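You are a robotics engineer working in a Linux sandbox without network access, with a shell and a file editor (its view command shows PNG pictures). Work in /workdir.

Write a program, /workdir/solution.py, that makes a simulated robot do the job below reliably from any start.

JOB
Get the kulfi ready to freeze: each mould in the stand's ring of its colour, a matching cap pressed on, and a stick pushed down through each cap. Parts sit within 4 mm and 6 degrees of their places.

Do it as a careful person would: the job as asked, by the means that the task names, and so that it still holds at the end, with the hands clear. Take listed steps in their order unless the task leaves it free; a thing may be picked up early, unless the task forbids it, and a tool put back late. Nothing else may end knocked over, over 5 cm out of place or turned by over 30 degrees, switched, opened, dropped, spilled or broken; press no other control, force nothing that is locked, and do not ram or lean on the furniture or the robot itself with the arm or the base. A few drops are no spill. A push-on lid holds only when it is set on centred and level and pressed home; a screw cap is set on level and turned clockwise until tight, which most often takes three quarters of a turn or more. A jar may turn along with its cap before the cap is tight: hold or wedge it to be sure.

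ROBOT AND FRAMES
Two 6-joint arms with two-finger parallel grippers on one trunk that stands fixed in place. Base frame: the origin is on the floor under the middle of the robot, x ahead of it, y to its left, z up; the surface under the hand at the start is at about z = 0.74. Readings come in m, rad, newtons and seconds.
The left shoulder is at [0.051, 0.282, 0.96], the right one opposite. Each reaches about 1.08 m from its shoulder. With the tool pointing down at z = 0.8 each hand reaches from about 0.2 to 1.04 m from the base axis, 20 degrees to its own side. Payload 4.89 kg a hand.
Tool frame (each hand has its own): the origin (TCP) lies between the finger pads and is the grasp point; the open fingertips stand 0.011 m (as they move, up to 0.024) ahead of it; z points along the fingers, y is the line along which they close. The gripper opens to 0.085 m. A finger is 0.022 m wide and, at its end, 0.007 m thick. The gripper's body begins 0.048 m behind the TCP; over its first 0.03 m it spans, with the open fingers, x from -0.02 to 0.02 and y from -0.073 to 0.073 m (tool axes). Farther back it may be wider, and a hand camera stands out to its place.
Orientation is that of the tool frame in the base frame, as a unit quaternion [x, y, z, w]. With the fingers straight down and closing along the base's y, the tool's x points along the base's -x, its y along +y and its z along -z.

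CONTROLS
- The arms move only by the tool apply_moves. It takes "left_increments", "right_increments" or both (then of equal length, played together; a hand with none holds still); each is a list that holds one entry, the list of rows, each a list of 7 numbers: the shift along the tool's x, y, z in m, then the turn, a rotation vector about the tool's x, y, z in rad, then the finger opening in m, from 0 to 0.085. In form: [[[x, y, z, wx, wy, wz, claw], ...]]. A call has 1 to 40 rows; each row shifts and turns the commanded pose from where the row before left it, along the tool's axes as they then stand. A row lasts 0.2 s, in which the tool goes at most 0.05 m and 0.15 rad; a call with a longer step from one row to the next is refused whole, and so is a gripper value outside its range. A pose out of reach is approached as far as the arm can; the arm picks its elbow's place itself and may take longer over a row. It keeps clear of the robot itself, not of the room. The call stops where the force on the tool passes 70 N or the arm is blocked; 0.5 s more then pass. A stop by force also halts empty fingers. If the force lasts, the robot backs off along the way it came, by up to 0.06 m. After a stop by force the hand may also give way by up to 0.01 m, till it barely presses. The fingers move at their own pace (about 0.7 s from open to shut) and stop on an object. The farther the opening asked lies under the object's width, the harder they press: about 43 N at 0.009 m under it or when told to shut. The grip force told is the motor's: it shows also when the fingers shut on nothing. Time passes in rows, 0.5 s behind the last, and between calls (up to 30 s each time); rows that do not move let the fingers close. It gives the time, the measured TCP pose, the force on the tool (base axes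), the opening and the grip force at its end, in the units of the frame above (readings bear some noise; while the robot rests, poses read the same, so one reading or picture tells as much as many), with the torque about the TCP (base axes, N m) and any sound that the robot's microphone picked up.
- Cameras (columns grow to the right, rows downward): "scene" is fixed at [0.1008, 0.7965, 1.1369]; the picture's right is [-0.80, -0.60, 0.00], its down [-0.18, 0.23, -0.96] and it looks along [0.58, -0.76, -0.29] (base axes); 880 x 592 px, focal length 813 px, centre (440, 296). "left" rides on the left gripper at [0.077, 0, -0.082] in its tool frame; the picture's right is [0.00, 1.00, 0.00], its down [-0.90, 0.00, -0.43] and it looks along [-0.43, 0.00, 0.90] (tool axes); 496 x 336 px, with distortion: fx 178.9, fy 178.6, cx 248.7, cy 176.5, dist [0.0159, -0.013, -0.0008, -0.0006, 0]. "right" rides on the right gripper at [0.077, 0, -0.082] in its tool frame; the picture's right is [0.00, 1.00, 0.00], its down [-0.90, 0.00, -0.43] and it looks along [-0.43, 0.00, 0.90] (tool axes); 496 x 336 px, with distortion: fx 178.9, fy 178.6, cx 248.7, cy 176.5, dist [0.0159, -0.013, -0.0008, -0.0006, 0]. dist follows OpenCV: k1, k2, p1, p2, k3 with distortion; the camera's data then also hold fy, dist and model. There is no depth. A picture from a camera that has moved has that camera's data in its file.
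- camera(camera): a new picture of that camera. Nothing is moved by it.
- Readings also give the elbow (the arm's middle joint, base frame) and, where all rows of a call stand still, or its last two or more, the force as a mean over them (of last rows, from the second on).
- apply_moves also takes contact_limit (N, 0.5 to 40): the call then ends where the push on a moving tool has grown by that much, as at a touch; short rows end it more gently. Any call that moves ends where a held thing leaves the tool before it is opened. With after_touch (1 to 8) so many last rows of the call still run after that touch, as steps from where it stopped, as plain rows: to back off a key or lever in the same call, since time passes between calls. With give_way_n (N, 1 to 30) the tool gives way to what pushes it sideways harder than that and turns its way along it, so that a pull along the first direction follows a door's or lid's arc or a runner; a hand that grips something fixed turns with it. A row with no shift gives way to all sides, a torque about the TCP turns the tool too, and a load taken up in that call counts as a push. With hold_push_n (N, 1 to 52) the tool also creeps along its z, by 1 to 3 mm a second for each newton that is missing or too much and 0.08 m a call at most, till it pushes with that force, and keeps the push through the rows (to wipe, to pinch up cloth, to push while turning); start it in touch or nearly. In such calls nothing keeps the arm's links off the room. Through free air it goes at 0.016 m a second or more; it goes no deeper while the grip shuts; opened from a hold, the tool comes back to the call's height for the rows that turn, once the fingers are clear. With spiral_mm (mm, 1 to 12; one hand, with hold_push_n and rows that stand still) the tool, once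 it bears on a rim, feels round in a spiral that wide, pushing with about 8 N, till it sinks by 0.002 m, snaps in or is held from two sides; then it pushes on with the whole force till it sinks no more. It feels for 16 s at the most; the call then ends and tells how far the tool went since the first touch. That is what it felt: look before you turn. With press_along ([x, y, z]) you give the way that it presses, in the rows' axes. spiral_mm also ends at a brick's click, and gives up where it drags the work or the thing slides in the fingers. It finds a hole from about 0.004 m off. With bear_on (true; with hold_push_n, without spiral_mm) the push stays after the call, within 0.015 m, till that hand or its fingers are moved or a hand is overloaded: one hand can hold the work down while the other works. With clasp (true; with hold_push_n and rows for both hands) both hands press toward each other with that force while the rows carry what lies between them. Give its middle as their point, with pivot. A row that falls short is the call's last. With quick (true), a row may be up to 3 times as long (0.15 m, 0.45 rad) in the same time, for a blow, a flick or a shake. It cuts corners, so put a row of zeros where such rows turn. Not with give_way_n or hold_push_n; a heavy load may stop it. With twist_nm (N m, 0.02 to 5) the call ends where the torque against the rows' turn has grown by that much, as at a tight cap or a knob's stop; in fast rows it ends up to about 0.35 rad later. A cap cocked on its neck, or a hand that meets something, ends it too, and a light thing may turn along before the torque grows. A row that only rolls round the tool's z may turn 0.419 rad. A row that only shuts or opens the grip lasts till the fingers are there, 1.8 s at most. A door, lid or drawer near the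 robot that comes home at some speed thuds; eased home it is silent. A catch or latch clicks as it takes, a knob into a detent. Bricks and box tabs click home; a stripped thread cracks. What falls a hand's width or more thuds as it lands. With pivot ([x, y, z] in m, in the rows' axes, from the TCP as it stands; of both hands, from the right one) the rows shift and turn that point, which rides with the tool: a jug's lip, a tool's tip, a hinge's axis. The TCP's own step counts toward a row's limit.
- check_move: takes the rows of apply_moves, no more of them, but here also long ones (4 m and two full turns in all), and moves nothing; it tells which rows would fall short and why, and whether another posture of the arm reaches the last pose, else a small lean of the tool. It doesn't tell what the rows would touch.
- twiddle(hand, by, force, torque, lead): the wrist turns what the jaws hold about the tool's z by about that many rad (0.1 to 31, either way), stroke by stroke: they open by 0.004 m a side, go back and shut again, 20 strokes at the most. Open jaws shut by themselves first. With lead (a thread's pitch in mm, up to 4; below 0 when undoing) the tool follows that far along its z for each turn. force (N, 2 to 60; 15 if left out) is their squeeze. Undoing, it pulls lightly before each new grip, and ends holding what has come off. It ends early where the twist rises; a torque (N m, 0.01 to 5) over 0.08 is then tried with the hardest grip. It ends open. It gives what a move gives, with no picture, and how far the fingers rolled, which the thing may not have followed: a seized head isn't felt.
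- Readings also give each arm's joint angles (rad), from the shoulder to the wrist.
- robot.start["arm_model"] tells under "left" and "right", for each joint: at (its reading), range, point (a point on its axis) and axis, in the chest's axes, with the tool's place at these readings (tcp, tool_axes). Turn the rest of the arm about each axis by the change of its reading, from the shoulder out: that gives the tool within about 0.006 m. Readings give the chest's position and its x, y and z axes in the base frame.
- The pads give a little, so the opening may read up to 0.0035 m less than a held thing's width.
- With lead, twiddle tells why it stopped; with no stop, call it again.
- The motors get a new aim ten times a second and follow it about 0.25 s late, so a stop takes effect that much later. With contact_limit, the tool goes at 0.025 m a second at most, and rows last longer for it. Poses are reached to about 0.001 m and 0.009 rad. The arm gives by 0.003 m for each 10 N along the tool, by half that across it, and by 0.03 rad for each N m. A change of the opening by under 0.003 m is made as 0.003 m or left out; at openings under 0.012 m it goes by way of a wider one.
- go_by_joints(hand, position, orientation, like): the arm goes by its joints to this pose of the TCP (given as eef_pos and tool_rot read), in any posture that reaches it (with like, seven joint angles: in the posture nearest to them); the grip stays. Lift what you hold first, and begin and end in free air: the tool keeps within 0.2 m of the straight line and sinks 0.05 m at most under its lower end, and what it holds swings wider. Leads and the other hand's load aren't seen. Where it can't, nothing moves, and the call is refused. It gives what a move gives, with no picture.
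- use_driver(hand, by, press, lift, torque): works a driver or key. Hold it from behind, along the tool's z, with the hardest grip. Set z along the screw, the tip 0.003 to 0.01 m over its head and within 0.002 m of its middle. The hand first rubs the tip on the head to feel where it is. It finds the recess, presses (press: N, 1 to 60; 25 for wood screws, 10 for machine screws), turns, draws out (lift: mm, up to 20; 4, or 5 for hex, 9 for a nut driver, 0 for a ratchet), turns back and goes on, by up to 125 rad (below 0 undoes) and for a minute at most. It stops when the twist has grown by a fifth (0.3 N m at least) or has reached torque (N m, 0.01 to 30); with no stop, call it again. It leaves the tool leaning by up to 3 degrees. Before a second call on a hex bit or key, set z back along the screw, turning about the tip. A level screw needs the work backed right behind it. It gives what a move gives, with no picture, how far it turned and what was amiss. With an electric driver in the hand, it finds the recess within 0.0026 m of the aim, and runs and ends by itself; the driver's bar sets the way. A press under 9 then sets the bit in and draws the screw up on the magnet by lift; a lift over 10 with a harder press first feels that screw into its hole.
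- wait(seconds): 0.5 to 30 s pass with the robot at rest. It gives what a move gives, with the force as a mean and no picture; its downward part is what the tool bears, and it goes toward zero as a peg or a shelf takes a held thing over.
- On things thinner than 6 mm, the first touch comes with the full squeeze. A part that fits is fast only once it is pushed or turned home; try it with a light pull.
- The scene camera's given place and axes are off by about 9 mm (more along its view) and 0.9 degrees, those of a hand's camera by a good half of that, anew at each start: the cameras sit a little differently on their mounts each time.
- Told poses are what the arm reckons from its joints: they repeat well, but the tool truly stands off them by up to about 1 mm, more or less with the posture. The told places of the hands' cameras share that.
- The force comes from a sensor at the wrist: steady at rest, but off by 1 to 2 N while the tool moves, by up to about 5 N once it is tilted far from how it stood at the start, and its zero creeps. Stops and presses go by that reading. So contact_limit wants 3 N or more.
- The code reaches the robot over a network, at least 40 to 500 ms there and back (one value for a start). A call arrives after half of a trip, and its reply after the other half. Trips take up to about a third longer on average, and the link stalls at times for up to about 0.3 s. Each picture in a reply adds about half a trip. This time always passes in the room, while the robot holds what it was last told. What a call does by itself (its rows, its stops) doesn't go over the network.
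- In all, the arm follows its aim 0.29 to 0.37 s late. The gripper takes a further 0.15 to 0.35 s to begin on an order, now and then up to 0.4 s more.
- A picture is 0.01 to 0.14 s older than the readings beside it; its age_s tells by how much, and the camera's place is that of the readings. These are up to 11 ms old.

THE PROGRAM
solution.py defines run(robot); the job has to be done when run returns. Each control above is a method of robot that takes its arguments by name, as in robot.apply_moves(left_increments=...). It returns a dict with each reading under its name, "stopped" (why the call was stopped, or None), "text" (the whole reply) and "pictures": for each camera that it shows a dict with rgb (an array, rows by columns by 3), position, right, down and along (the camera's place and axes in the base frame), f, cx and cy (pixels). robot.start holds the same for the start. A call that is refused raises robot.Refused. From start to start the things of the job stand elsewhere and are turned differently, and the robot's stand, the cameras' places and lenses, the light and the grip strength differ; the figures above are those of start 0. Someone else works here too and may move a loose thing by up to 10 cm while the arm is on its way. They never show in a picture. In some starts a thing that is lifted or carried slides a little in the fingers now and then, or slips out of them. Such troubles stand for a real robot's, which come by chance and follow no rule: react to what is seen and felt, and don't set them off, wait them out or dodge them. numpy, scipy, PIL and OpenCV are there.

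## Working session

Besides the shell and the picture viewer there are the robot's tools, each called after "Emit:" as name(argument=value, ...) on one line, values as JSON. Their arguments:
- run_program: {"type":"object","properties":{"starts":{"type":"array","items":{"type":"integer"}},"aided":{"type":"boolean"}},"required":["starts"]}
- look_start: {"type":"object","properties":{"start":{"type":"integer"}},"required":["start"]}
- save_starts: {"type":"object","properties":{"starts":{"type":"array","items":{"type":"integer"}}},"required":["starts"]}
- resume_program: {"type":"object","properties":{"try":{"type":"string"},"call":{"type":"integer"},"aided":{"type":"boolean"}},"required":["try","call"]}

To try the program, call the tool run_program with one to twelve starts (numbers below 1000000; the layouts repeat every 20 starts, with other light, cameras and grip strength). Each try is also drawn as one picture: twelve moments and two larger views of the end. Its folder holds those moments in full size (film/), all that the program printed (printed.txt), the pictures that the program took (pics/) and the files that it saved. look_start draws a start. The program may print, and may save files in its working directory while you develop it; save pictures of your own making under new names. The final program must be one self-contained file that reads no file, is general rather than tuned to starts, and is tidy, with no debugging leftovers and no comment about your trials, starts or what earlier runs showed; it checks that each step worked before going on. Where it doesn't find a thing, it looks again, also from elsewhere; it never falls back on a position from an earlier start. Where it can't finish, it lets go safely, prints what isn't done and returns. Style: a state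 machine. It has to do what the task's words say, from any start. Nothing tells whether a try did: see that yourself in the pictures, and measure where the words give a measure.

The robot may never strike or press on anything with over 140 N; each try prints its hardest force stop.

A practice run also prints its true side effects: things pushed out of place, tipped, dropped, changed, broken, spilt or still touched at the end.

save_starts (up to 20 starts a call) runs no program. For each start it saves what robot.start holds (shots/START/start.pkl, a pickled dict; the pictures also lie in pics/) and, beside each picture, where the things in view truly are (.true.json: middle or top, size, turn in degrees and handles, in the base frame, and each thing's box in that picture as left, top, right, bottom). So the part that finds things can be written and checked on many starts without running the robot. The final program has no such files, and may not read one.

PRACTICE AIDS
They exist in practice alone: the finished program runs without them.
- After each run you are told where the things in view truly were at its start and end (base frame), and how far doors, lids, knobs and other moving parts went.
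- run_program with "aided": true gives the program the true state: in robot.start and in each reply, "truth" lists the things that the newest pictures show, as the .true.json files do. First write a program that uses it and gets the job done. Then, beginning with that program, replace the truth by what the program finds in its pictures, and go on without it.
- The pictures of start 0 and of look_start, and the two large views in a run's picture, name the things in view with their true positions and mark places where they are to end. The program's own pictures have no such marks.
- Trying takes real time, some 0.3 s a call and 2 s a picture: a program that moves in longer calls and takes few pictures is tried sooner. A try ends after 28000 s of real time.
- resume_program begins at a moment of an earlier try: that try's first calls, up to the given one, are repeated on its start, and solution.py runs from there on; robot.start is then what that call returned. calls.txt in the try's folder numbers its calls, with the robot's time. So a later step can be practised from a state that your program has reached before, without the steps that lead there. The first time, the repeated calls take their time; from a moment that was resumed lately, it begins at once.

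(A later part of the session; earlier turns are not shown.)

```bash
cd /workdir && sed -n 1,290p src/d_job.py
```

```text
# ------------------------------------------------------------------ how to hold a part

OPEN_WIDTHS, SHUT_WIDTHS = (0.058, 0.028, 0.020), (0.038, 0.004, 0.0)
LEANS = ((0.0, 0.17, 0.35), (0.0,), (0.0, 0.2, 0.4, 0.6))
FINGERTIP, HEADROOM, IMPOSSIBLE = 0.024, 0.016, 1000.0


def pinch(part, heading, lean):
    """The tool's pose round a mould's collar, a cap's boss or a stick's upper end."""
    r = attitude(heading, lean, part.axis)
    below, ahead = ((0.010, 0.012), (-0.011 * np.tan(lean), FINGERTIP), (0.015, 0.005))[part.kind]
    return Pose(part.head - below * part.axis - ahead * r.apply(UP), r)


def hand_spheres(opening):
    """Spheres (x, y, z, radius) in the tool frame that cover the gripper and its camera."""
    half = opening / 2
    tip = FINGERTIP - 7.2 * half ** 2
    finger = np.array([[0.006, half + 0.004, tip - 0.006, 0.006], [-0.006, half + 0.004, tip - 0.006, 0.006],
                       [0, half + 0.008, tip - 0.024, 0.012], [0, half + 0.014, tip - 0.044, 0.015],
                       [0, 0.036 + 0.45 * half, -0.056, 0.02]])
    body = [[0, 0, -0.075, 0.03], [0, 0, -0.115, 0.045], [0.05, 0, -0.11, 0.025], [0.082, 0, -0.095, 0.028]]
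    return np.concatenate([finger, finger * [1, -1, 1, 1], body])


def crowding(pose, opening, columns):
    """A cost that grows as the hand comes near the columns (x, y, radius, top)."""
    spheres = hand_spheres(opening)
    centres = pose.outer(spheres[:, :3])[:, None]
    beside, above = apart(centres, columns) - columns[:, 2], centres[..., 2] - columns[:, 3]
    room = np.hypot(beside.clip(0), above.clip(0)).min(1) - spheres[:, 3]
    return IMPOSSIBLE if room.min() < 0.001 else float(((1 - room / 0.022).clip(0) ** 2).sum())


# ------------------------------------------------------------------ the job

class State(Enum):
    LOCATE = auto()
    CALIBRATE = auto()
    SURVEY = auto()
    CHOOSE = auto()
    EXAMINE = auto()
    GRASP = auto()
    CARRY = auto()
    SEAT_MOULD = auto()
    PRESS_CAP = auto()
    PUSH_STICK = auto()
    CHECK = auto()
    SET_DOWN = auto()
    RECOVER = auto()
    INSPECT = auto()
    PARK = auto()
    DONE = auto()


@dataclass
class Errand:
    """One part on its way to a ring, or to a free spot from which it can be taken on."""
    arm: Arm
    part: Part
    ring: int
    heading: float
    lean: float
    spot: np.ndarray = None
    held: Part = None
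    goal: Pose = None
    tries: int = 0
    home: bool = False

    @property
    def grasp(self):
        return pinch(self.part, self.heading, self.lean)

    def aim_at(self, head, heading):
        """Set the goal at which the held part stands upright with its head at this point."""
        r = attitude(heading, self.lean)
        r = swing(r.apply(self.held.axis)).inv() * r
        self.goal = Pose(head - r.apply(self.held.head), r)


class Job:
    TRIES_PER_ERRAND, SETBACKS_PER_STEP, SETBACKS_IN_ALL, SURVEYS_IN_VAIN = 5, 12, 40, 4

    def __init__(self, robot):
        self.robot = robot
        self.arms = [Arm(robot, "left"), Arm(robot, "right")]
        self.uncalibrated, self.out = list(self.arms), list(self.arms)
        self.stand = Stand(np.array([0.0, 0.0, TABLE_HEIGHT + PLATE_RISE]), 0.5)
        self.loose, self.fixtures = [], []
        self.errand, self.surveyed, self.surveys = None, None, 0
        self.setbacks, self.abandoned, self.doubts = Counter(), set(), []

    def run(self):
        state = State.LOCATE
        while state is not State.DONE:
            try:
                state = getattr(self, state.name.lower())()
            except (Setback, self.robot.Refused) as trouble:
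                print(f"{state.name.lower()}: {trouble}")
                state = self.after_setback(state)
        self.report()

    def after_setback(self, state):
        self.setbacks[(self.errand.part.kind, self.errand.ring) if self.errand else None] += 1
        excess = sum(self.setbacks.values()) - self.SETBACKS_IN_ALL
        if excess > 6:
            return State.DONE
        if excess > 0 and not self.held:
            return State.PARK
        return state if state is State.PARK else State.RECOVER

    def report(self):
        lacks = ("no mould", "no cap", "no stick")
        undone = [f"{COLOURS[k % 3]} ring {k + 1} has {lacks[stage]}"
                  for k, stage in enumerate(self.stand.stages) if stage != FINISHED] + self.doubts
        print("Not done: " + "; ".join(undone) if undone else "Done: six moulds seated, capped and given sticks.")

    # ---------------------------------------------------------- what is known of the scene

    @property
    def kind(self):
        """The kind of part whose turn it is, or FINISHED."""
        return min((stage for k, stage in enumerate(self.stand.stages) if k not in self.abandoned), default=FINISHED)

    @property
    def held(self):
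        """The part that is in the fingers, in the tool frame, or None."""
        return self.errand.held if self.errand and self.errand.arm.holding else None

    def waiting(self):
        return [k for k, stage in enumerate(self.stand.stages) if stage == self.kind and k not in self.abandoned]

    def columns(self, without=None):
        """Everything that the hand has to keep clear of, as upright columns (x, y, radius, top)."""
        drums = self.stand.screens() + [Drum(self.stand.centre, UP, 0.01, 0, 0.025)]
        drums += [drum for part in self.loose if part is not without for drum in part.drums()]
        return np.array([(*d.origin[:2], d.radius, d.origin[2] + d.high) for d in drums] + self.fixtures)

    def height(self, held=None):
        """The TCP's height at which the hand, and what it holds, pass over all the parts."""
        tallest = self.stand.table + HOLDER_FLOOR + STICK_LENGTH
        if FINISHED in self.stand.stages:
            tallest = self.stand.seated(STICK, 0).head[2]
        return tallest + HEADROOM + max(0.03, held.foot @ -held.axis if held else 0.0)

    def lookout(self, arm, r, held):
        """The pose from which a held part and the stand are measured; a stick's tip lies before the plate's middle."""
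        return arm.viewpoint(self.stand.centre, r, self.height(held), held.foot if held.kind == STICK else None)

    def sight_stand(self, view):
        """The stand as the view shows it, or None."""
        screens = self.held.carried_to(view.tool).screens() if self.held else ()
        found, fit = fit_stand(view, self.stand, 0.0002, (4, 3, 2), screens)
        return found if fit.support > 0.55 and fit.count > 100 else find_stand(view, self.stand, screens=screens)

    def view_stand(self, arm, viewpoint):
        """A view from viewpoint() in which the stand is where it was last measured."""
        for _ in range(4):
            pose = viewpoint()
            view = self.look_from(arm, pose)
            found = self.sight_stand(view)
            steady = found and apart(found.rings(), self.stand.rings()).max() < 0.006
            found = found or self.sight_stand(self.look_from(arm, pose.shifted(0.12 * UP)))
            if not found:
                break
            self.stand = found
            if steady:
                return view
        raise Setback("the stand is not to be seen")

    def view_aslant(self, arm, target, turn):
        """A slanting view of the stand, aimed at target()."""
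        r = attitude(arm.outward(self.stand.centre) + turn, 0.55)
        return self.view_stand(arm, lambda: arm.viewpoint(target(), r, self.height()))

    def measure_seated(self, views, kind, k, screens=()):
        """The part of this kind in ring k as the views show it, or None."""
        nominal = self.stand.seated(kind, k)
        screens = [*screens, *(drum for j in range(6) if j != k for drum in self.stand.load(j))]
        if kind == MOULD:
            return nominal if min(wall_tint(view, nominal, screens) for view in views) > 0.7 else None
        if kind == STICK:
            stick, score = refine_stick(views, nominal, STICK_PROUD - 0.008)
            return stick if score > 0.4 else None
        backdrop = [Drum(self.stand.rings()[k], UP, RING_RADIUS + 0.001, -0.002, 0.001)]
        cap, fit = fit_part(views, nominal, (0.002, 0.002, 0.0003), 0.02, (3, 2, 1.5), screens, backdrop)
        return cap if fit.support > 0.5 else None

    def measure_loose(self, views, old):
        """A loose part measured again near where it was seen."""
        if old.kind == STICK:
            part, score = refine_stick(views, old, 0.065)
            there = score > 0.45
        else:
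            screens = self.stand.screens() + [d for other in self.loose if other is not old for d in other.drums()]
            shift, tilt = (((0.004, 0.004, 0.0002), 0.003), ((0.004, 0.004, 0.003), 0.15))[old.kind]
            part, fit = fit_part(views, old, shift, tilt, (6, 4, 3, 2, 1.5), screens)
            last = fit_part(views[-1:], part, (0.0003,) * 3, 0.005, (1.5,), screens)[1]
            there = min(fit.support, last.support) > 0.4
        if not there:
            raise Setback(f"the {old.name} is not where it was seen")
        self.loose[self.loose.index(old)] = part
        return part

    def measure_held(self, view):
        """Measure how the part sits in the fingers."""
        part = self.held.carried_to(view.tool)
        if part.kind == STICK:
            tip = held_tip(view, part)
            if tip is None:
                raise Setback("the held stick's tip is not to be seen")
            axis = unit(part.head + (view.tool.p - part.head) @ part.axis * part.axis - tip)
            part = part.placed(tip + STICK_LENGTH * axis, axis)
        else:
            part, fit = fit_part([view], part, (0.003, 0.003, 0.001), 0.03, (6, 4, 2, 1.5))
            if fit.support < 0.3:
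                raise Setback(f"the held {part.name} is not to be seen")
        self.errand.held = part.held_at(view.tool)
        return part

    # ---------------------------------------------------------- choosing

    def hold_cost(self, arm, part, heading, lean, columns, in_stand=False):
        """How awkward it is for this arm to hold the part where it is."""
        pose, upright = pinch(part, heading, lean), pinch(part.placed(part.head, UP), heading, lean)
        held = part.held_at(pose)
        visits = [pose, upright.at_height(self.height(held))] + [self.lookout(arm, pose.r, held)] * in_stand
        spare = min(arm.spare(visit) for visit in visits)
        if spare < 0:
            return IMPOSSIBLE
        return (crowding(pose, OPEN_WIDTHS[part.kind], columns) + max(0, 1 - spare / 0.04) ** 2
                + 0.1 * (heading - arm.outward(part.head)) ** 2 + lean)

    def best_hold(self, arm, part, lean, in_stand=False):
        """(cost, heading) of the best way to hold the part."""
        columns, headings = self.columns(part), arm.outward(part.head) + np.radians(np.arange(-150, 151, 15))
        return min((self.hold_cost(arm, part, heading, lean, columns, in_stand), heading) for heading in headings)

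    def direct_errand(self, parts, rings):
        """The easiest errand of a plan that serves as many rings as can be, or None."""
        costs, errands = np.full((len(rings), len(parts)), IMPOSSIBLE), {}
        for arm in self.arms:
            for lean in LEANS[self.kind]:
                takes = [self.best_hold(arm, part, lean) for part in parts]
                for i, k in enumerate(rings):
                    put = self.best_hold(arm, self.stand.seated(self.kind, k), lean, True)[0] + (arm not in self.out)
                    for j, (part, (take, heading)) in enumerate(zip(parts, takes)):
                        if part.colour in (None, k % 3) and take + put < costs[i, j]:
                            costs[i, j], errands[i, j] = take + put, Errand(arm, part, k, heading, lean)
        pairs = [pair for pair in zip(*linear_sum_assignment(costs)) if pair in errands]
        return errands.get(min(pairs, key=lambda pair: costs[pair] + self.setbacks[self.kind, rings[pair[0]]], default=0))

    def relay_errand(self, caps, rings):
        """An errand that brings a cap to where the hand that reaches its ring can take it, or None."""
        spot, best, errand = self.free_spot(), IMPOSSIBLE, None
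        for k, cap, arm, lean in product(rings, caps, self.arms, (0.0, 0.15, 0.3)):
            if cap.colour == k % 3 and apart(cap.head, spot) > 0.12:
                cost, heading = self.best_hold(arm, cap, lean)
                if cost < best:
                    best, errand = cost, Errand(arm, cap, k, heading, lean, spot)
        return errand

    def free_spot(self):
        """A place on the bare table before the stand, with room for the hand."""
        columns = self.columns()
        spots = [self.stand.centre + [-back, side, -PLATE_RISE] for back in (0.19, 0.24) for side in (-0.05, 0.0, -0.1)]
        return max(spots, key=lambda spot: min((apart(spot, columns) - columns[:, 2]).min(), 0.09))

    # ---------------------------------------------------------- moving

    def use(self, arm):
        """Make room for this arm by parking the other."""
        for other in [other for other in self.out if other is not arm]:
            home = Pose(np.array([0.40, np.sign(other.base[1]) * 0.52, self.stand.table + 0.3]), attitude(0.0))
            other.travel(home, self.height() + 0.02)
            self.out.remove(other)
        self.out = [arm] if arm else []
        return arm

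    def look_from(self, arm, pose):
        self.use(arm).travel(arm.within_reach(pose), self.height(self.held))
        return arm.look()

    def overview(self, arm, target, lean):
        return self.look_from(arm, arm.viewpoint(target, attitude(0.0, lean), self.stand.table + 0.29))

    def lower(self, clearance, overshoot):
        """Lower the held part to its goal; how far above it the part met something."""
```

```bash
cd /workdir && sed -n 290,560p src/d_job.py
```

```text
        """Lower the held part to its goal; how far above it the part met something."""
        arm, held, goal = self.errand.arm, self.errand.held, self.errand.goal
        arm.travel(goal.at_height(self.height(held)), self.height(held))
        if not arm.feel(goal.shifted((clearance + 0.008) * UP), 5):
            goal = arm.trimmed(goal, held.foot)
            if not (arm.feel(goal.shifted((clearance + 0.002) * UP), 5) or arm.feel(goal.shifted(-overshoot * UP), 4)):
                raise Setback(f"the {held.name} met nothing where its place should be")
        return self.short_by()

    def short_by(self):
        return self.errand.arm.pose.p[2] - self.errand.goal.p[2]

    def gauge_stick(self):
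        """Touch the cap's face with the stick to learn how far it hangs out of the fingers."""
        errand, arm = self.errand, self.errand.arm
        beside = arm.aim.shifted(0.012 * UP + arm.aim.r.apply([0.0, 0.015, 0.0]))
        arm.move(arm.aim.shifted(0.012 * UP), beside, step=0.01)
        if arm.feel(beside.shifted(-0.028 * UP), 4):
            stick = errand.held.carried_to(arm.pose)
            slid = stick.foot[2] - self.stand.seated(CAP, errand.ring).head[2]
            errand.held = stick.placed(stick.head - slid * stick.axis, stick.axis).held_at(arm.pose)

    def let_go(self):
        """Open the fingers and lift the hand straight off the part."""
        arm = self.errand.arm
        arm.grip(OPEN_WIDTHS[self.errand.part.kind])
        self.errand.held = None
        arm.move(arm.aim.at_height(max(self.height(), arm.aim.p[2] + 0.02)), step=0.015)

    # ---------------------------------------------------------- the states

    def locate(self):
        for x, y in ((0.62, 0.2), (0.7, 0.45), (0.7, -0.05), (0.5, 0.3), (0.6, -0.3)):
            view = self.overview(self.arms[int(y < 0)], np.array([x, y, self.stand.table]), 0.2)
            found = find_stand(view, self.stand, 0.01 if self.uncalibrated else 0.0002)
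            if found:
                self.stand = found.moved([*found.centre[:2], self.stand.centre[2], found.angle])
                if self.uncalibrated:
                    return State.CALIBRATE
                return State.CHECK if self.errand and self.errand.tries else State.SURVEY
        raise Setback("no stand found")

    def calibrate(self):
        arm, centre = self.uncalibrated[0], self.stand.centre
        outward = arm.outward(centre)
        for base_lean in np.arange(0, 0.8, 0.1):
            poses = []
            for spin, lean, roll, rise in ((0, 0, 0, 0.125), (1.4, 0, 0, 0.125), (1.4, 0, 0.3, 0.125),
                                           (0, 0.45, 0, 0.11), (-1.4, 0, -0.3, 0.125), (-1.4, 0, 0, 0.125),
                                           (0, 0, 0, 0.185)):
                tilt = Rotation.from_rotvec(-(base_lean + lean) * level(outward + np.pi / 2))
                axis = (tilt * Rotation.from_rotvec(roll * level(outward))).apply(UP)
                poses.append(arm.viewpoint(centre, attitude(outward + spin, 0.0, axis), centre[2] + rise))
            if min(arm.spare(pose) for pose in poses) > 0.005:
                break
        stand = solve_mount(arm, [self.look_from(arm, pose) for pose in poses], self.stand)
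        if stand is None:
            raise Setback(f"the {arm.side} camera's views of the stand disagree")
        self.stand = stand
        self.uncalibrated.remove(arm)
        return State.CALIBRATE if self.uncalibrated else State.SURVEY

    def survey(self):
        self.surveys = self.surveys + 1 if self.surveyed == self.kind else 0
        self.errand, self.surveyed = None, self.kind
        middle = self.stand.centre - PLATE_RISE * UP + 0.06 * min(self.surveys, 1) * level(2.1 * self.surveys)
        views = []
        for arm in sorted(self.arms, key=lambda arm: arm not in self.out):
            near, far = (0.04, 0.28) if arm.side == "left" else (-0.17, -0.39)
            for x, y, lean in ((0.05, near, 0.4), (0.13, near, 0.14), (0.13, far, 0.14), (0.05, far, 0.4)):
                views.append(self.overview(arm, middle + [x, y, 0], lean))
        self.loose = []
        for kind in range(self.kind, STICK):
            found = [part for _, part in find_discs(views, kind, self.stand)]
            for colour in range(3):
                wanted = sum(stage <= kind for stage in self.stand.stages[colour::3])
                self.loose += [part for part in found if part.colour == colour][:wanted]
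        sticks = [part for _, part in find_sticks(views, self.stand)]
        self.loose += sticks[:sum(stage <= STICK for stage in self.stand.stages)]
        self.fixtures = [(*stick.head[:2], 0.025, self.stand.table + HOLDER_TOP) for stick in sticks]
        self.fixtures += find_card(views, self.stand)
        return State.CHOOSE

    def choose(self):
        self.errand = None
        self.abandoned |= {k for k in self.waiting() if self.setbacks[self.kind, k] >= self.SETBACKS_PER_STEP}
        if self.kind == FINISHED:
            return State.INSPECT
        if self.surveyed != self.kind:
            return State.SURVEY
        parts, rings = [part for part in self.loose if part.kind == self.kind], self.waiting()
        self.errand = self.direct_errand(parts, rings) or (self.relay_errand(parts, rings) if self.kind == CAP else None)
        if self.errand:
            return State.EXAMINE
        if self.surveys < self.SURVEYS_IN_VAIN:
            return State.LOCATE
        self.abandoned |= set(rings)
        return State.CHOOSE

    def examine(self):
        errand, arm, part = self.errand, self.use(self.errand.arm), self.errand.part
        arm.opening = OPEN_WIDTHS[part.kind]
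        if part.kind == STICK:
            views = [self.look_from(arm, arm.viewpoint(part.head - 0.03 * UP, attitude(turn, 0.6), self.height()))
                     for turn in (-0.6, 0.6)]
        else:
            hover = errand.grasp.shifted(0.02 * part.axis + 0.025 * UP)
            above = hover.at_height(max(self.height(), hover.p[2] + 0.03))
            beside = max((above.shifted(side * level(errand.heading + np.pi / 2)) for side in (-0.09, 0.09)), key=arm.spare)
            views = [self.look_from(arm, beside)]
            arm.move(above)
            if arm.feel(hover, 6):
                raise Setback(f"the hand met something on its way to the {part.name}")
            views.append(arm.look())
        errand.part = self.measure_loose(views, part)
        cost = self.hold_cost(arm, errand.part, errand.heading, errand.lean, self.columns(errand.part))
        if cost > min(self.best_hold(arm, errand.part, errand.lean)[0] + 1.5, IMPOSSIBLE - 1):
            self.setbacks[part.kind, errand.ring] += 1
            return State.CHOOSE
        return State.GRASP

    def grasp(self):
        errand, arm, part = self.errand, self.errand.arm, self.errand.part
        before = errand.grasp.shifted(0.03 * part.axis)
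        arm.travel(before, self.height() if part.kind == STICK else before.p[2])
        goal = arm.trimmed(errand.grasp, np.zeros(3))
        touched = arm.feel(goal.shifted(-0.007 * part.axis) if part.kind == CAP else goal, 4)
        short = (arm.pose.p - goal.p) @ part.axis
        if touched != (part.kind == CAP) or abs(short) > 0.005:
            raise Setback(f"the fingers did not come down round the {part.name} as expected")
        held = part.held_at(arm.pose)
        if part.kind == CAP:
            held = held.placed(np.array([held.head[0], 0.0, FINGERTIP]), held.axis)
            arm.send([arm.aim.shifted(0.0005 * part.axis)])
        arm.grip(SHUT_WIDTHS[part.kind])
        if not arm.holding:
            raise Setback(f"the fingers did not close on the {part.name}")
        errand.held = held.placed(held.head * [1, 0, 1], unit(held.axis * [1, 0, 1]))
        self.loose.remove(part)
        lifted = arm.aim.shifted(0.02 * part.axis)
        arm.move(lifted, lifted.at_height(max(self.height(errand.held), lifted.p[2])), step=0.015)
        return State.CARRY if errand.spot is None else State.SET_DOWN

    def carry(self):
        errand, arm, kind = self.errand, self.errand.arm, self.errand.part.kind
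        errand.tries += 1

        def viewpoint():
            cost, errand.heading = self.best_hold(arm, self.stand.seated(kind, errand.ring), errand.lean, True)
            if cost >= IMPOSSIBLE:
                errand.tries = self.TRIES_PER_ERRAND
                raise Setback(f"the ring is no longer within the {arm.side} hand's reach")
            return self.lookout(arm, attitude(errand.heading, errand.lean), errand.held)

        view = self.view_stand(arm, viewpoint)
        if not self.held:
            raise Setback(f"the {errand.part.name} is no longer in the hand")
        part, place = self.measure_held(view), self.stand.seated(kind, errand.ring).head
        if kind == STICK:
            cap = self.measure_seated([view], CAP, errand.ring, part.screens())
            place = np.array([*cap.head[:2], place[2]]) if cap else place
        errand.aim_at(place, errand.heading)
        return (State.SEAT_MOULD, State.PRESS_CAP, State.PUSH_STICK)[kind]

    def seat_mould(self):
        if not -0.006 < self.lower(0.02, 0.008) < 0.012:
            raise Setback(f"the {self.errand.part.name} did not come to rest in its ring")
        self.errand.home = True
        self.let_go()
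        return State.CHECK

    def press_cap(self):
        errand, arm = self.errand, self.errand.arm
        arm.snapped = False
        if self.lower(CAP_SKIRT, 0.005) > 0.006 and errand.tries > 2:
            arm.spiral(4)
        if self.short_by() > 0.006:
            raise Setback(f"the {errand.part.name} did not go over its mould's rim")
        touch = arm.aim
        for depth in (0.008, 0.012, 0.016, 0.020, 0.023):
            if not arm.snapped:
                arm.send(arm.path(arm.aim, touch.shifted(-depth * UP), 0.002) + [touch.shifted(-depth * UP)] * 2)
        arm.send(arm.path(arm.aim, touch.shifted(-0.001 * UP), 0.004))
        if not arm.snapped:
            raise Setback(f"the {errand.part.name} did not snap home")
        errand.home = True
        self.let_go()
        return State.CHECK

    def push_stick(self):
        errand, arm, stroke = self.errand, self.errand.arm, STICK_LENGTH - STICK_PROUD
        caught = self.lower(stroke, 0.01) > stroke - 0.012
        if caught and errand.tries in (1, 4):
            self.gauge_stick()
            raise Setback("the stick missed the hole in the cap")
        if caught:
            arm.spiral(4)
        if self.short_by() > 0.003:
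            arm.feel(arm.aim.at_height(errand.goal.p[2] - 0.01), 10)
        if self.short_by() > 0.03:
            raise Setback("the stick did not go down through the cap")
        errand.home = True
        self.let_go()
        return State.CHECK

    def check(self):
        """See whether the part is in its ring, be it put there or dropped."""
        errand, kind, k = self.errand, self.errand.part.kind, self.errand.ring
        for turn in (0.5, -0.6):
            view = self.view_aslant(errand.arm, lambda: self.stand.rings()[k], turn)
            part = self.measure_seated([view], kind, k)
            if part and kind == CAP and not errand.home:
                self.loose.append(part)
                return State.CHOOSE
            if part:
                self.stand.stages[k] += 1
                self.surveys = 0
                return State.CHOOSE
        errand.tries = 0
        raise Setback(f"the {errand.part.name} is not seen in its ring")

    def set_down(self):
        """Put a cap on a free spot, and anything else back where it came from."""
        errand, arm, part = self.errand, self.errand.arm, self.errand.part
        if part.kind == CAP:
            part = part.placed((self.free_spot() if errand.spot is None else errand.spot) + CAP_SKIRT * UP, UP)
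        errand.aim_at(part.head, self.best_hold(arm, part, errand.lean)[1])
        arm.travel(errand.goal.at_height(self.height(errand.held)), self.height(errand.held))
        arm.feel(errand.goal.shifted(-0.006 * UP), 4)
        if part.kind == STICK and self.short_by() > 0.02:
            arm.spiral(4)
        self.loose.append(part)
        self.let_go()
        return State.CHOOSE

    def recover(self):
        errand = self.errand
        if self.held:
            errand.arm.move(errand.arm.aim.at_height(max(self.height(self.held), errand.arm.aim.p[2])), step=0.015)
            return State.CARRY if errand.tries < self.TRIES_PER_ERRAND and errand.spot is None else State.SET_DOWN
        if errand:
            self.let_go()
        return State.LOCATE

    def inspect(self):
        arm = min(self.arms, key=lambda arm: apart(arm.base, self.stand.centre) + 0.2 * (arm not in self.out))
        views = [self.view_aslant(arm, lambda: self.stand.centre, turn) for turn in (-0.8, 0.0, 0.8)]
        self.doubts = [f"the {KINDS[stage - 1]} in ring {k + 1} is not seen in its place"
                       for k, stage in enumerate(self.stand.stages)
                       if stage != EMPTY and not self.measure_seated(views, stage - 1, k)]
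        return State.PARK

    def park(self):
        self.use(None)
        return State.DONE


def run(robot):
    Job(robot).run()
```

```bash
cd /workdir && cat harness.py dev.py mont.py; nproc; ls runs; ls runs/011_start25 | head -30
```

```text
# ---- development harness
import pickle as _pk, time as _tm, traceback as _tb
np.set_printoptions(precision=4, suppress=True, linewidth=200)
_LOG, _TXT, _J = [], [], []
def _n(*a): _TXT.append(' '.join(('%.4g' % x) if isinstance(x, float) else str(x) for x in a))
def _mm(v): return '[' + ' '.join('%.1f' % (1000 * x) for x in np.ravel(v)) + ']'
def _look(self):
    r = self.robot.camera(camera=self.side); pic = dict(r['pictures'][self.side]); v = View(pic, self)
    pic['rgb'] = cv2.imencode('.png', np.asarray(pic['rgb']))[1]; j = _J[0]; e = j.errand
    pt = lambda p: p and (p.kind, p.colour, p.head, p.axis)
    _LOG.append(dict(tag=_J[1], cam=self.side, pic=pic, truth=r.get('truth'), p=self.pose.p, q=self.pose.r.as_quat(), w=float(self.reading('grip_width')), t=self.reply['clock'],
        mount=self.mount, balance=self.balance, stand=(j.stand.centre, j.stand.angle, list(j.stand.stages)), part=e and pt(e.part), held=e and pt(e.held), ring=e and e.ring, loose=[pt(p) for p in j.loose]))
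    _J[2] = r.get('truth') or []
    _n('  look', len(_LOG) - 1, self.side, self.pose.p); return v
Arm.look = _look
def _err(p):
    T = [t for t in _J[2] if t['name'].endswith('kulfi ' + KINDS[p.kind])]
    if not T: return ''
    c = p.head - p.axis * (0.049, 0.0025, 0.0625)[p.kind]
    t = min(T, key=lambda t: np.linalg.norm(np.array(t['centre']) - c)); d = c - t['centre']
    return 'err ' + _mm(d) + ' ttilt %s' % t['tilt'] if np.linalg.norm(d) < 0.025 else ''
def _wrap(name, say, cls=None):
    f = getattr(cls, name) if cls else globals()[name]
    def g(*a, **k):
        r = f(*a, **k); s = say(r, *a)
        if s: _n('   ', name, *s)
        return r
    setattr(cls, name, g) if cls else globals().__setitem__(name, g)
_wrap('fit_part', lambda r, v, p, *a: _J[1] != 'survey' and (len(v), r[0].name, 'sup %.2f/%d' % (r[1].support, r[1].count), r[0].head, 'd', _mm(r[0].head - p.head), 'tilt %.1f' % np.degrees(r[0].tilt), _err(r[0])))
_wrap('fit_stand', lambda r, v, s, *a: _J[1] != 'calibrate' and ('sup %.2f/%d' % (r[1].support, r[1].count), r[0].centre, 'd', _mm(r[0].centre - s.centre), '%.1f' % np.degrees(r[0].angle - s.angle)))
_wrap('refine_stick', lambda r, v, s, *a: (len(v), '%.2f' % r[1], r[0].head, 'd', _mm(r[0].head - s.head), _err(r[0])))
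_wrap('held_tip', lambda r, v, s: ('None',) if r is None else ('d', _mm(v.tool.r.inv().apply(r - s.foot))))
_wrap('solve_mount', lambda r, a, *_: (a.side, r and r.centre, _mm(a.mount)))
_wrap('find_discs', lambda r, v, k, *a: (KINDS[k], *['%s%.2f' % (p.name[0], s) for s, p in r]))
_wrap('find_sticks', lambda r, *a: ('', *['%.2f' % s for s, p in r]))
_wrap('feel', lambda r, a, g, l: (r, a.pose.p, 'left', _mm(a.pose.p - g.p), 'F', a.reading('contact_force')), Arm)
_wrap('spiral', lambda r, a, w: (a.pose.p, a.reading('contact_force'), a.reply['text'][-300:].replace('\n', '|')), Arm)
_wrap('grip', lambda r, a, o: (o, float(a.reading('grip_width')), float(a.reading('finger_force'))), Arm)
_wrap('trimmed', lambda r, a, g, p: (_mm(r.p - g.p),), Arm)
_wrap('measure_held', lambda r, j, v: (_mm(j.errand.held.head), _mm(j.errand.held.foot), 'w', v.gap, _err(r)), Job)
_wrap('choose', lambda r, j: j.errand and (j.errand.arm.side, j.errand.part.name, 'ring', j.errand.ring, 'lean', j.errand.lean, j.errand.spot), Job)
_wrap('send', lambda r, a, p: (a.reply.get('heard') or (r and 'was asked' not in r) or np.linalg.norm(a.reading('contact_force')) > 12) and (a.reply.get('heard'), r, a.pose.p, a.reading('contact_force')), Arm)
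_wrap('wall_tint', lambda r, *a: ('%.2f' % r,))
_send = Arm.send
def _send2(self, poses, **k):
    a = self.aim
    try: return _send(self, poses, **k)
    except Setback:
        _n('    SLIP from', a.p, 'at', self.pose.p, 'to', poses[-1].p, self.reply.get('heard'), self.reply['clock']); print('slip at', np.round(self.pose.p, 3)); raise
Arm.send = _send2
def _state(name):
    f = getattr(Job, name)
    def g(self):
        _J[1] = name; _n(name.upper(), 't', max(a.reply['clock'] for a in self.arms), 'call', _C[0])
        try: return f(self)
        except Exception as e: _n('!!', repr(e)); raise
    setattr(Job, name, g)
for _s in State:
    if _s is not State.DONE: _state(_s.name.lower())
_C = [0]
class _Rob:
    def __init__(s, r): s._r = r
    def __getattr__(s, n):
        x = getattr(s._r, n)
        if n in ('apply_moves', 'camera', 'wait', 'go_by_joints'): _C[0] += 1
        return x
def run(robot):
    j = Job(_Rob(robot)); _J[:] = [j, '', []]; t0 = _tm.time(); c0 = _tm.process_time()
    try: j.run()
    except Exception: print(_tb.format_exc()[-900:])
    _n('real', _tm.time() - t0, 'cpu', _tm.process_time() - c0)
    open('log.txt', 'w').write('\n'.join(_TXT) + '\n'); _pk.dump(_LOG, open('log.pkl', 'wb'))
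import pickle,cv2,numpy as np,glob,sys
from mont import mont
np.set_printoptions(precision=4,suppress=True,linewidth=220)
def load(d):
    L=pickle.load(open(glob.glob(d if '/' in d else f'runs/*_start{d}')[-1]+'/log.pkl','rb'))
    for e in L:
        if 'pic' in e and e['pic']['rgb'].ndim<3: e['pic']['rgb']=cv2.imdecode(e['pic']['rgb'],1)
    return L
def bgr(e): return np.ascontiguousarray(e['pic']['rgb'][...,::-1])
import os
exec(''.join(open('/workdir/src/'+f).read() for f in sorted(os.listdir('/workdir/src')) if f[0] in 'ab' and f.endswith('.py')))
class FakeArm:
    def __init__(s): s.mount=np.zeros(6); s.balance=np.ones(3)
    def reading(s,n): return s.w
    def view(s,e):
        if 'state' in e:
            h=e['cam']; st=e['state']; e.update(p=np.array(st[h+'_eef_pos']),q=st[h+'_tool_rot'],w=st[h+'_grip_width'],truth=st.get('truth'))
        s.pose=Pose(e['p'],Rotation.from_quat(e['q'])); s.w=e['w']; v=View(e['pic'],s); v.e=e; return v
def truth(e,n): return [t for t in e['truth'] if n in t['name']]
def tintpic(v):
    t=v.tints; im=t[...,0:1]*[255,0,255]+t[...,1:2]*[0,255,0]+t[...,2:3]*[0,140,255]+t[...,3:4]*[110,110,110]
    im=im.clip(0,255); return im.astype(np.uint8)
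def masked(v):
    im=bgr(v.e).copy(); c=cv2.Canny(v.clear*255,50,100)>0; im[c]=[0,0,255]; return im
def calibrated(L):
    out={}
    for h in('left','right'):
        A=FakeArm(); V=[A.view(e) for e in L if e['cam']==h and e['tag']=='cal']
        A.stand=solve_mount(A,V,Stand(np.array([0,0,TABLE_HEIGHT+PLATE_RISE]),0.5)); out[h]=A
    return out
def overlay(v,contours,drums=(),c=None,half=45,sc=5):
    px=np.concatenate([v.project(k.points)[~blocked(drums,v.place,k.points)[0]&~blocked(k.own,v.place,k.points)[1]] for k in contours]); c=(px.mean(0) if c is None else v.project(c)).round().astype(int)
    im=cv2.copyMakeBorder(bgr(v.e),200,200,200,200,0)[c[1]+200-half:c[1]+200+half,c[0]+200-half:c[0]+200+half]
    im=cv2.resize(im,None,fx=sc,fy=sc,interpolation=cv2.INTER_CUBIC)
    for p in px: cv2.circle(im,tuple((((p-c+half+.5)*sc-.5)).round().astype(int)),1,(255,255,0),-1)
    return im
def rv(e):
    A=FakeArm(); A.mount=e['mount']; A.balance=e['balance']; v=A.view(e); v.stand=Stand(*e['stand'])
    v.held=e['held'] and Part(*e['held']).carried_to(v.tool); v.part=e['part'] and Part(*e['part']); v.loose=[Part(*p) for p in e['loose']]; return v
def crop(v,c,half=40,sc=5,pts=()):
    c=np.round(v.project(c)).astype(int)
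    im=cv2.copyMakeBorder(bgr(v.e),300,300,300,300,0)[c[1]+300-half:c[1]+300+half,c[0]+300-half:c[0]+300+half]
    im=cv2.resize(im,None,fx=sc,fy=sc,interpolation=cv2.INTER_CUBIC)
    for p,col in pts:
        for q in np.atleast_2d(v.project(p)): cv2.circle(im,tuple((((q-c+half+.5)*sc-.5)).round().astype(int)),2,col,-1)
    return im
def alljob():
    g=globals(); exec(open('/workdir/src/c_arm.py').read()+open('/workdir/src/d_job.py').read(),g)
def lines(d): return open(d+'/log.txt').read().split('\n')
def vecs(l):
    import re; return [np.array(x.split(),float) for x in re.findall(r'\[([^\]]*)\]',l)]
import sys,cv2,numpy as np
def mont(ims,cols,out,scale=1):
    ims=[cv2.resize(i,None,fx=scale,fy=scale,interpolation=cv2.INTER_CUBIC) for i in ims]
    h=max(i.shape[0] for i in ims); w=max(i.shape[1] for i in ims)
    rows=(len(ims)+cols-1)//cols
    M=np.zeros((rows*h,cols*w,3),np.uint8)
    for k,i in enumerate(ims): M[k//cols*h:k//cols*h+i.shape[0],k%cols*w:k%cols*w+i.shape[1]]=i
    cv2.imwrite(out,M)
if __name__=='__main__':
    out,cols,sc=sys.argv[1],int(sys.argv[2]),float(sys.argv[3])
    ims=[]
    for f in sys.argv[4:]:
        i=cv2.imread(f); cv2.putText(i,f.split('/')[-1][:-4],(4,14),0,0.45,(0,255,255),1); ims.append(i)
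    mont(ims,cols,out,sc)
2
002_start5
003_start0
004_start10
005_start10
006_start10
007_start10
008_start0
008_start10
008_start20
008_start3
008_start4
008_start6
008_start7
008_start9
009_start105
009_start111
009_start116
010_start0
011_start0
011_start21
011_start22
011_start25
011_start28
011_start31
011_start33
011_start35
011_start37
011_start38
calls.txt
film
film.png
log.pkl
log.txt
pics
printed.txt
solution.py
```

```bash
cd /workdir && for d in runs/010_start0 runs/011_*; do echo "== $d"; awk '/^[A-Z_]+ t/{st=$0} /choose/{ch=$0} /SLIP/{print ch; print st; print $0}' $d/log.txt | cut -c1-200; done
```

```text
== runs/010_start0
== runs/011_start0
    choose left pink mould ring 0 lean 0 None
SEAT_MOULD t 107.8 call 60
    SLIP from [0.632  0.1672 0.9908] at [0.6321 0.1672 0.8882] to [0.632  0.1672 0.8758] None 117
    choose left stick ring 2 lean 0.2 None
GRASP t 1537 call 807
    SLIP from [ 0.6889 -0.1572  0.8631] at [ 0.6897 -0.157   1.0182] to [ 0.6889 -0.1572  1.0316] thud 1549
== runs/011_start21
== runs/011_start22
== runs/011_start25
    choose right stick ring 1 lean 0.2 None
CARRY t 1014 call 496
    SLIP from [ 0.7896 -0.23    1.032 ] at [ 0.7124 -0.0354  1.0322] to [0.6521 0.11   1.032 ] thud 1016
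== runs/011_start28
== runs/011_start31
== runs/011_start33
== runs/011_start35
    choose right green cap ring 1 lean 0 None
CARRY t 761.1 call 353
    SLIP from [ 0.5631 -0.2226  0.9255] at [ 0.5779 -0.142   0.9253] to [0.6445 0.2178 0.9255] thud 762.6
== runs/011_start37
    choose left green mould ring 1 lean 0 None
GRASP t 243.3 call 112
    SLIP from [0.6419 0.486  0.8459] at [0.6421 0.485  0.9216] to [0.6419 0.486  0.9895] None 252.4
    choose right stick ring 4 lean 0 None
CARRY t 935.5 call 438
    SLIP from [ 0.8046 -0.1309  1.0331] at [0.6746 0.1088 1.0343] to [0.628  0.1927 1.0331] thud 938.5
== runs/011_start38
    choose right green cap ring 4 lean 0 None
GRASP t 571.3 call 274
    SLIP from [ 0.5823 -0.2218  0.7832] at [ 0.5836 -0.2277  0.8743] to [ 0.5832 -0.2274  0.9255] None 582.2
    choose left stick ring 0 lean 0 None
GRASP t 823.7 call 404
    SLIP from [ 0.7404 -0.0353  0.863 ] at [ 0.741  -0.035   0.9552] to [ 0.7404 -0.0353  1.0041] None 836
```

```bash
cd /workdir && for d in runs/011_*; do echo "== $d"; cat $d/printed.txt | cut -c1-140 | sort | uniq -c | sort -rn | head -12; done
```

```text
== runs/011_start0
     12 grasp: the fingers did not come down round the orange cap as expected
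      1 slip at [0.632 0.167 0.888]
      1 slip at [ 0.69  -0.157  1.018]
      1 seat_mould: the part slipped out of the left hand
      1 press_cap: the pink cap did not go over its mould's rim
      1 grasp: the part slipped out of the left hand
      1 Not done: orange ring 6 has no cap; the stick in ring 1 is not seen in its place
== runs/011_start21
      3 press_cap: the pink cap did not go over its mould's rim
      2 press_cap: the orange cap did not go over its mould's rim
      1 press_cap: the green cap did not go over its mould's rim
      1 Not done: the stick in ring 6 is not seen in its place
== runs/011_start22
      1 Not done: the stick in ring 6 is not seen in its place
== runs/011_start25
      2 press_cap: the orange cap did not go over its mould's rim
      1 slip at [ 0.712 -0.035  1.032]
      1 press_cap: the green cap did not go over its mould's rim
      1 carry: the ring is no longer within the right hand's reach
      1 carry: the part slipped out of the right hand
      1 Not done: the stick in ring 1 is not seen in its place
== runs/011_start28
      4 press_cap: the orange cap did not go over its mould's rim
      3 press_cap: the pink cap did not go over its mould's rim
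      3 press_cap: the green cap did not go over its mould's rim
      1 check: the orange cap is not seen in its ring
      1 carry: the orange cap is no longer in the hand
      1 Not done: the stick in ring 6 is not seen in its place
== runs/011_start31
      2 press_cap: the pink cap did not go over its mould's rim
      2 press_cap: the orange cap did not go over its mould's rim
      1 Not done: the stick in ring 6 is not seen in its place
== runs/011_start33
      1 push_stick: the stick missed the hole in the cap
      1 press_cap: the orange cap did not go over its mould's rim
      1 press_cap: the green cap did not go over its mould's rim
      1 Not done: the stick in ring 6 is not seen in its place
== runs/011_start35
      2 press_cap: the pink cap did not go over its mould's rim
      2 press_cap: the orange cap did not go over its mould's rim
      2 grasp: the fingers did not come down round the orange cap as expected
      1 slip at [ 0.578 -0.142  0.925]
      1 push_stick: the stick missed the hole in the cap
      1 check: the green cap is not seen in its ring
      1 carry: the part slipped out of the right hand
      1 Not done: the stick in ring 6 is not seen in its place
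== runs/011_start37
      2 press_cap: the pink cap did not go over its mould's rim
      1 slip at [0.675 0.109 1.034]
      1 slip at [0.642 0.485 0.922]
      1 grasp: the part slipped out of the left hand
      1 carry: the part slipped out of the right hand
      1 Not done: the stick in ring 5 is not seen in its place; the stick in ring 6 is not seen in its place
== runs/011_start38
      1 slip at [ 0.741 -0.035  0.955]
      1 slip at [ 0.584 -0.228  0.874]
      1 push_stick: the stick missed the hole in the cap
      1 press_cap: the pink cap did not go over its mould's rim
      1 grasp: the part slipped out of the right hand
      1 grasp: the part slipped out of the left hand
      1 Not done: the stick in ring 6 is not seen in its place
```

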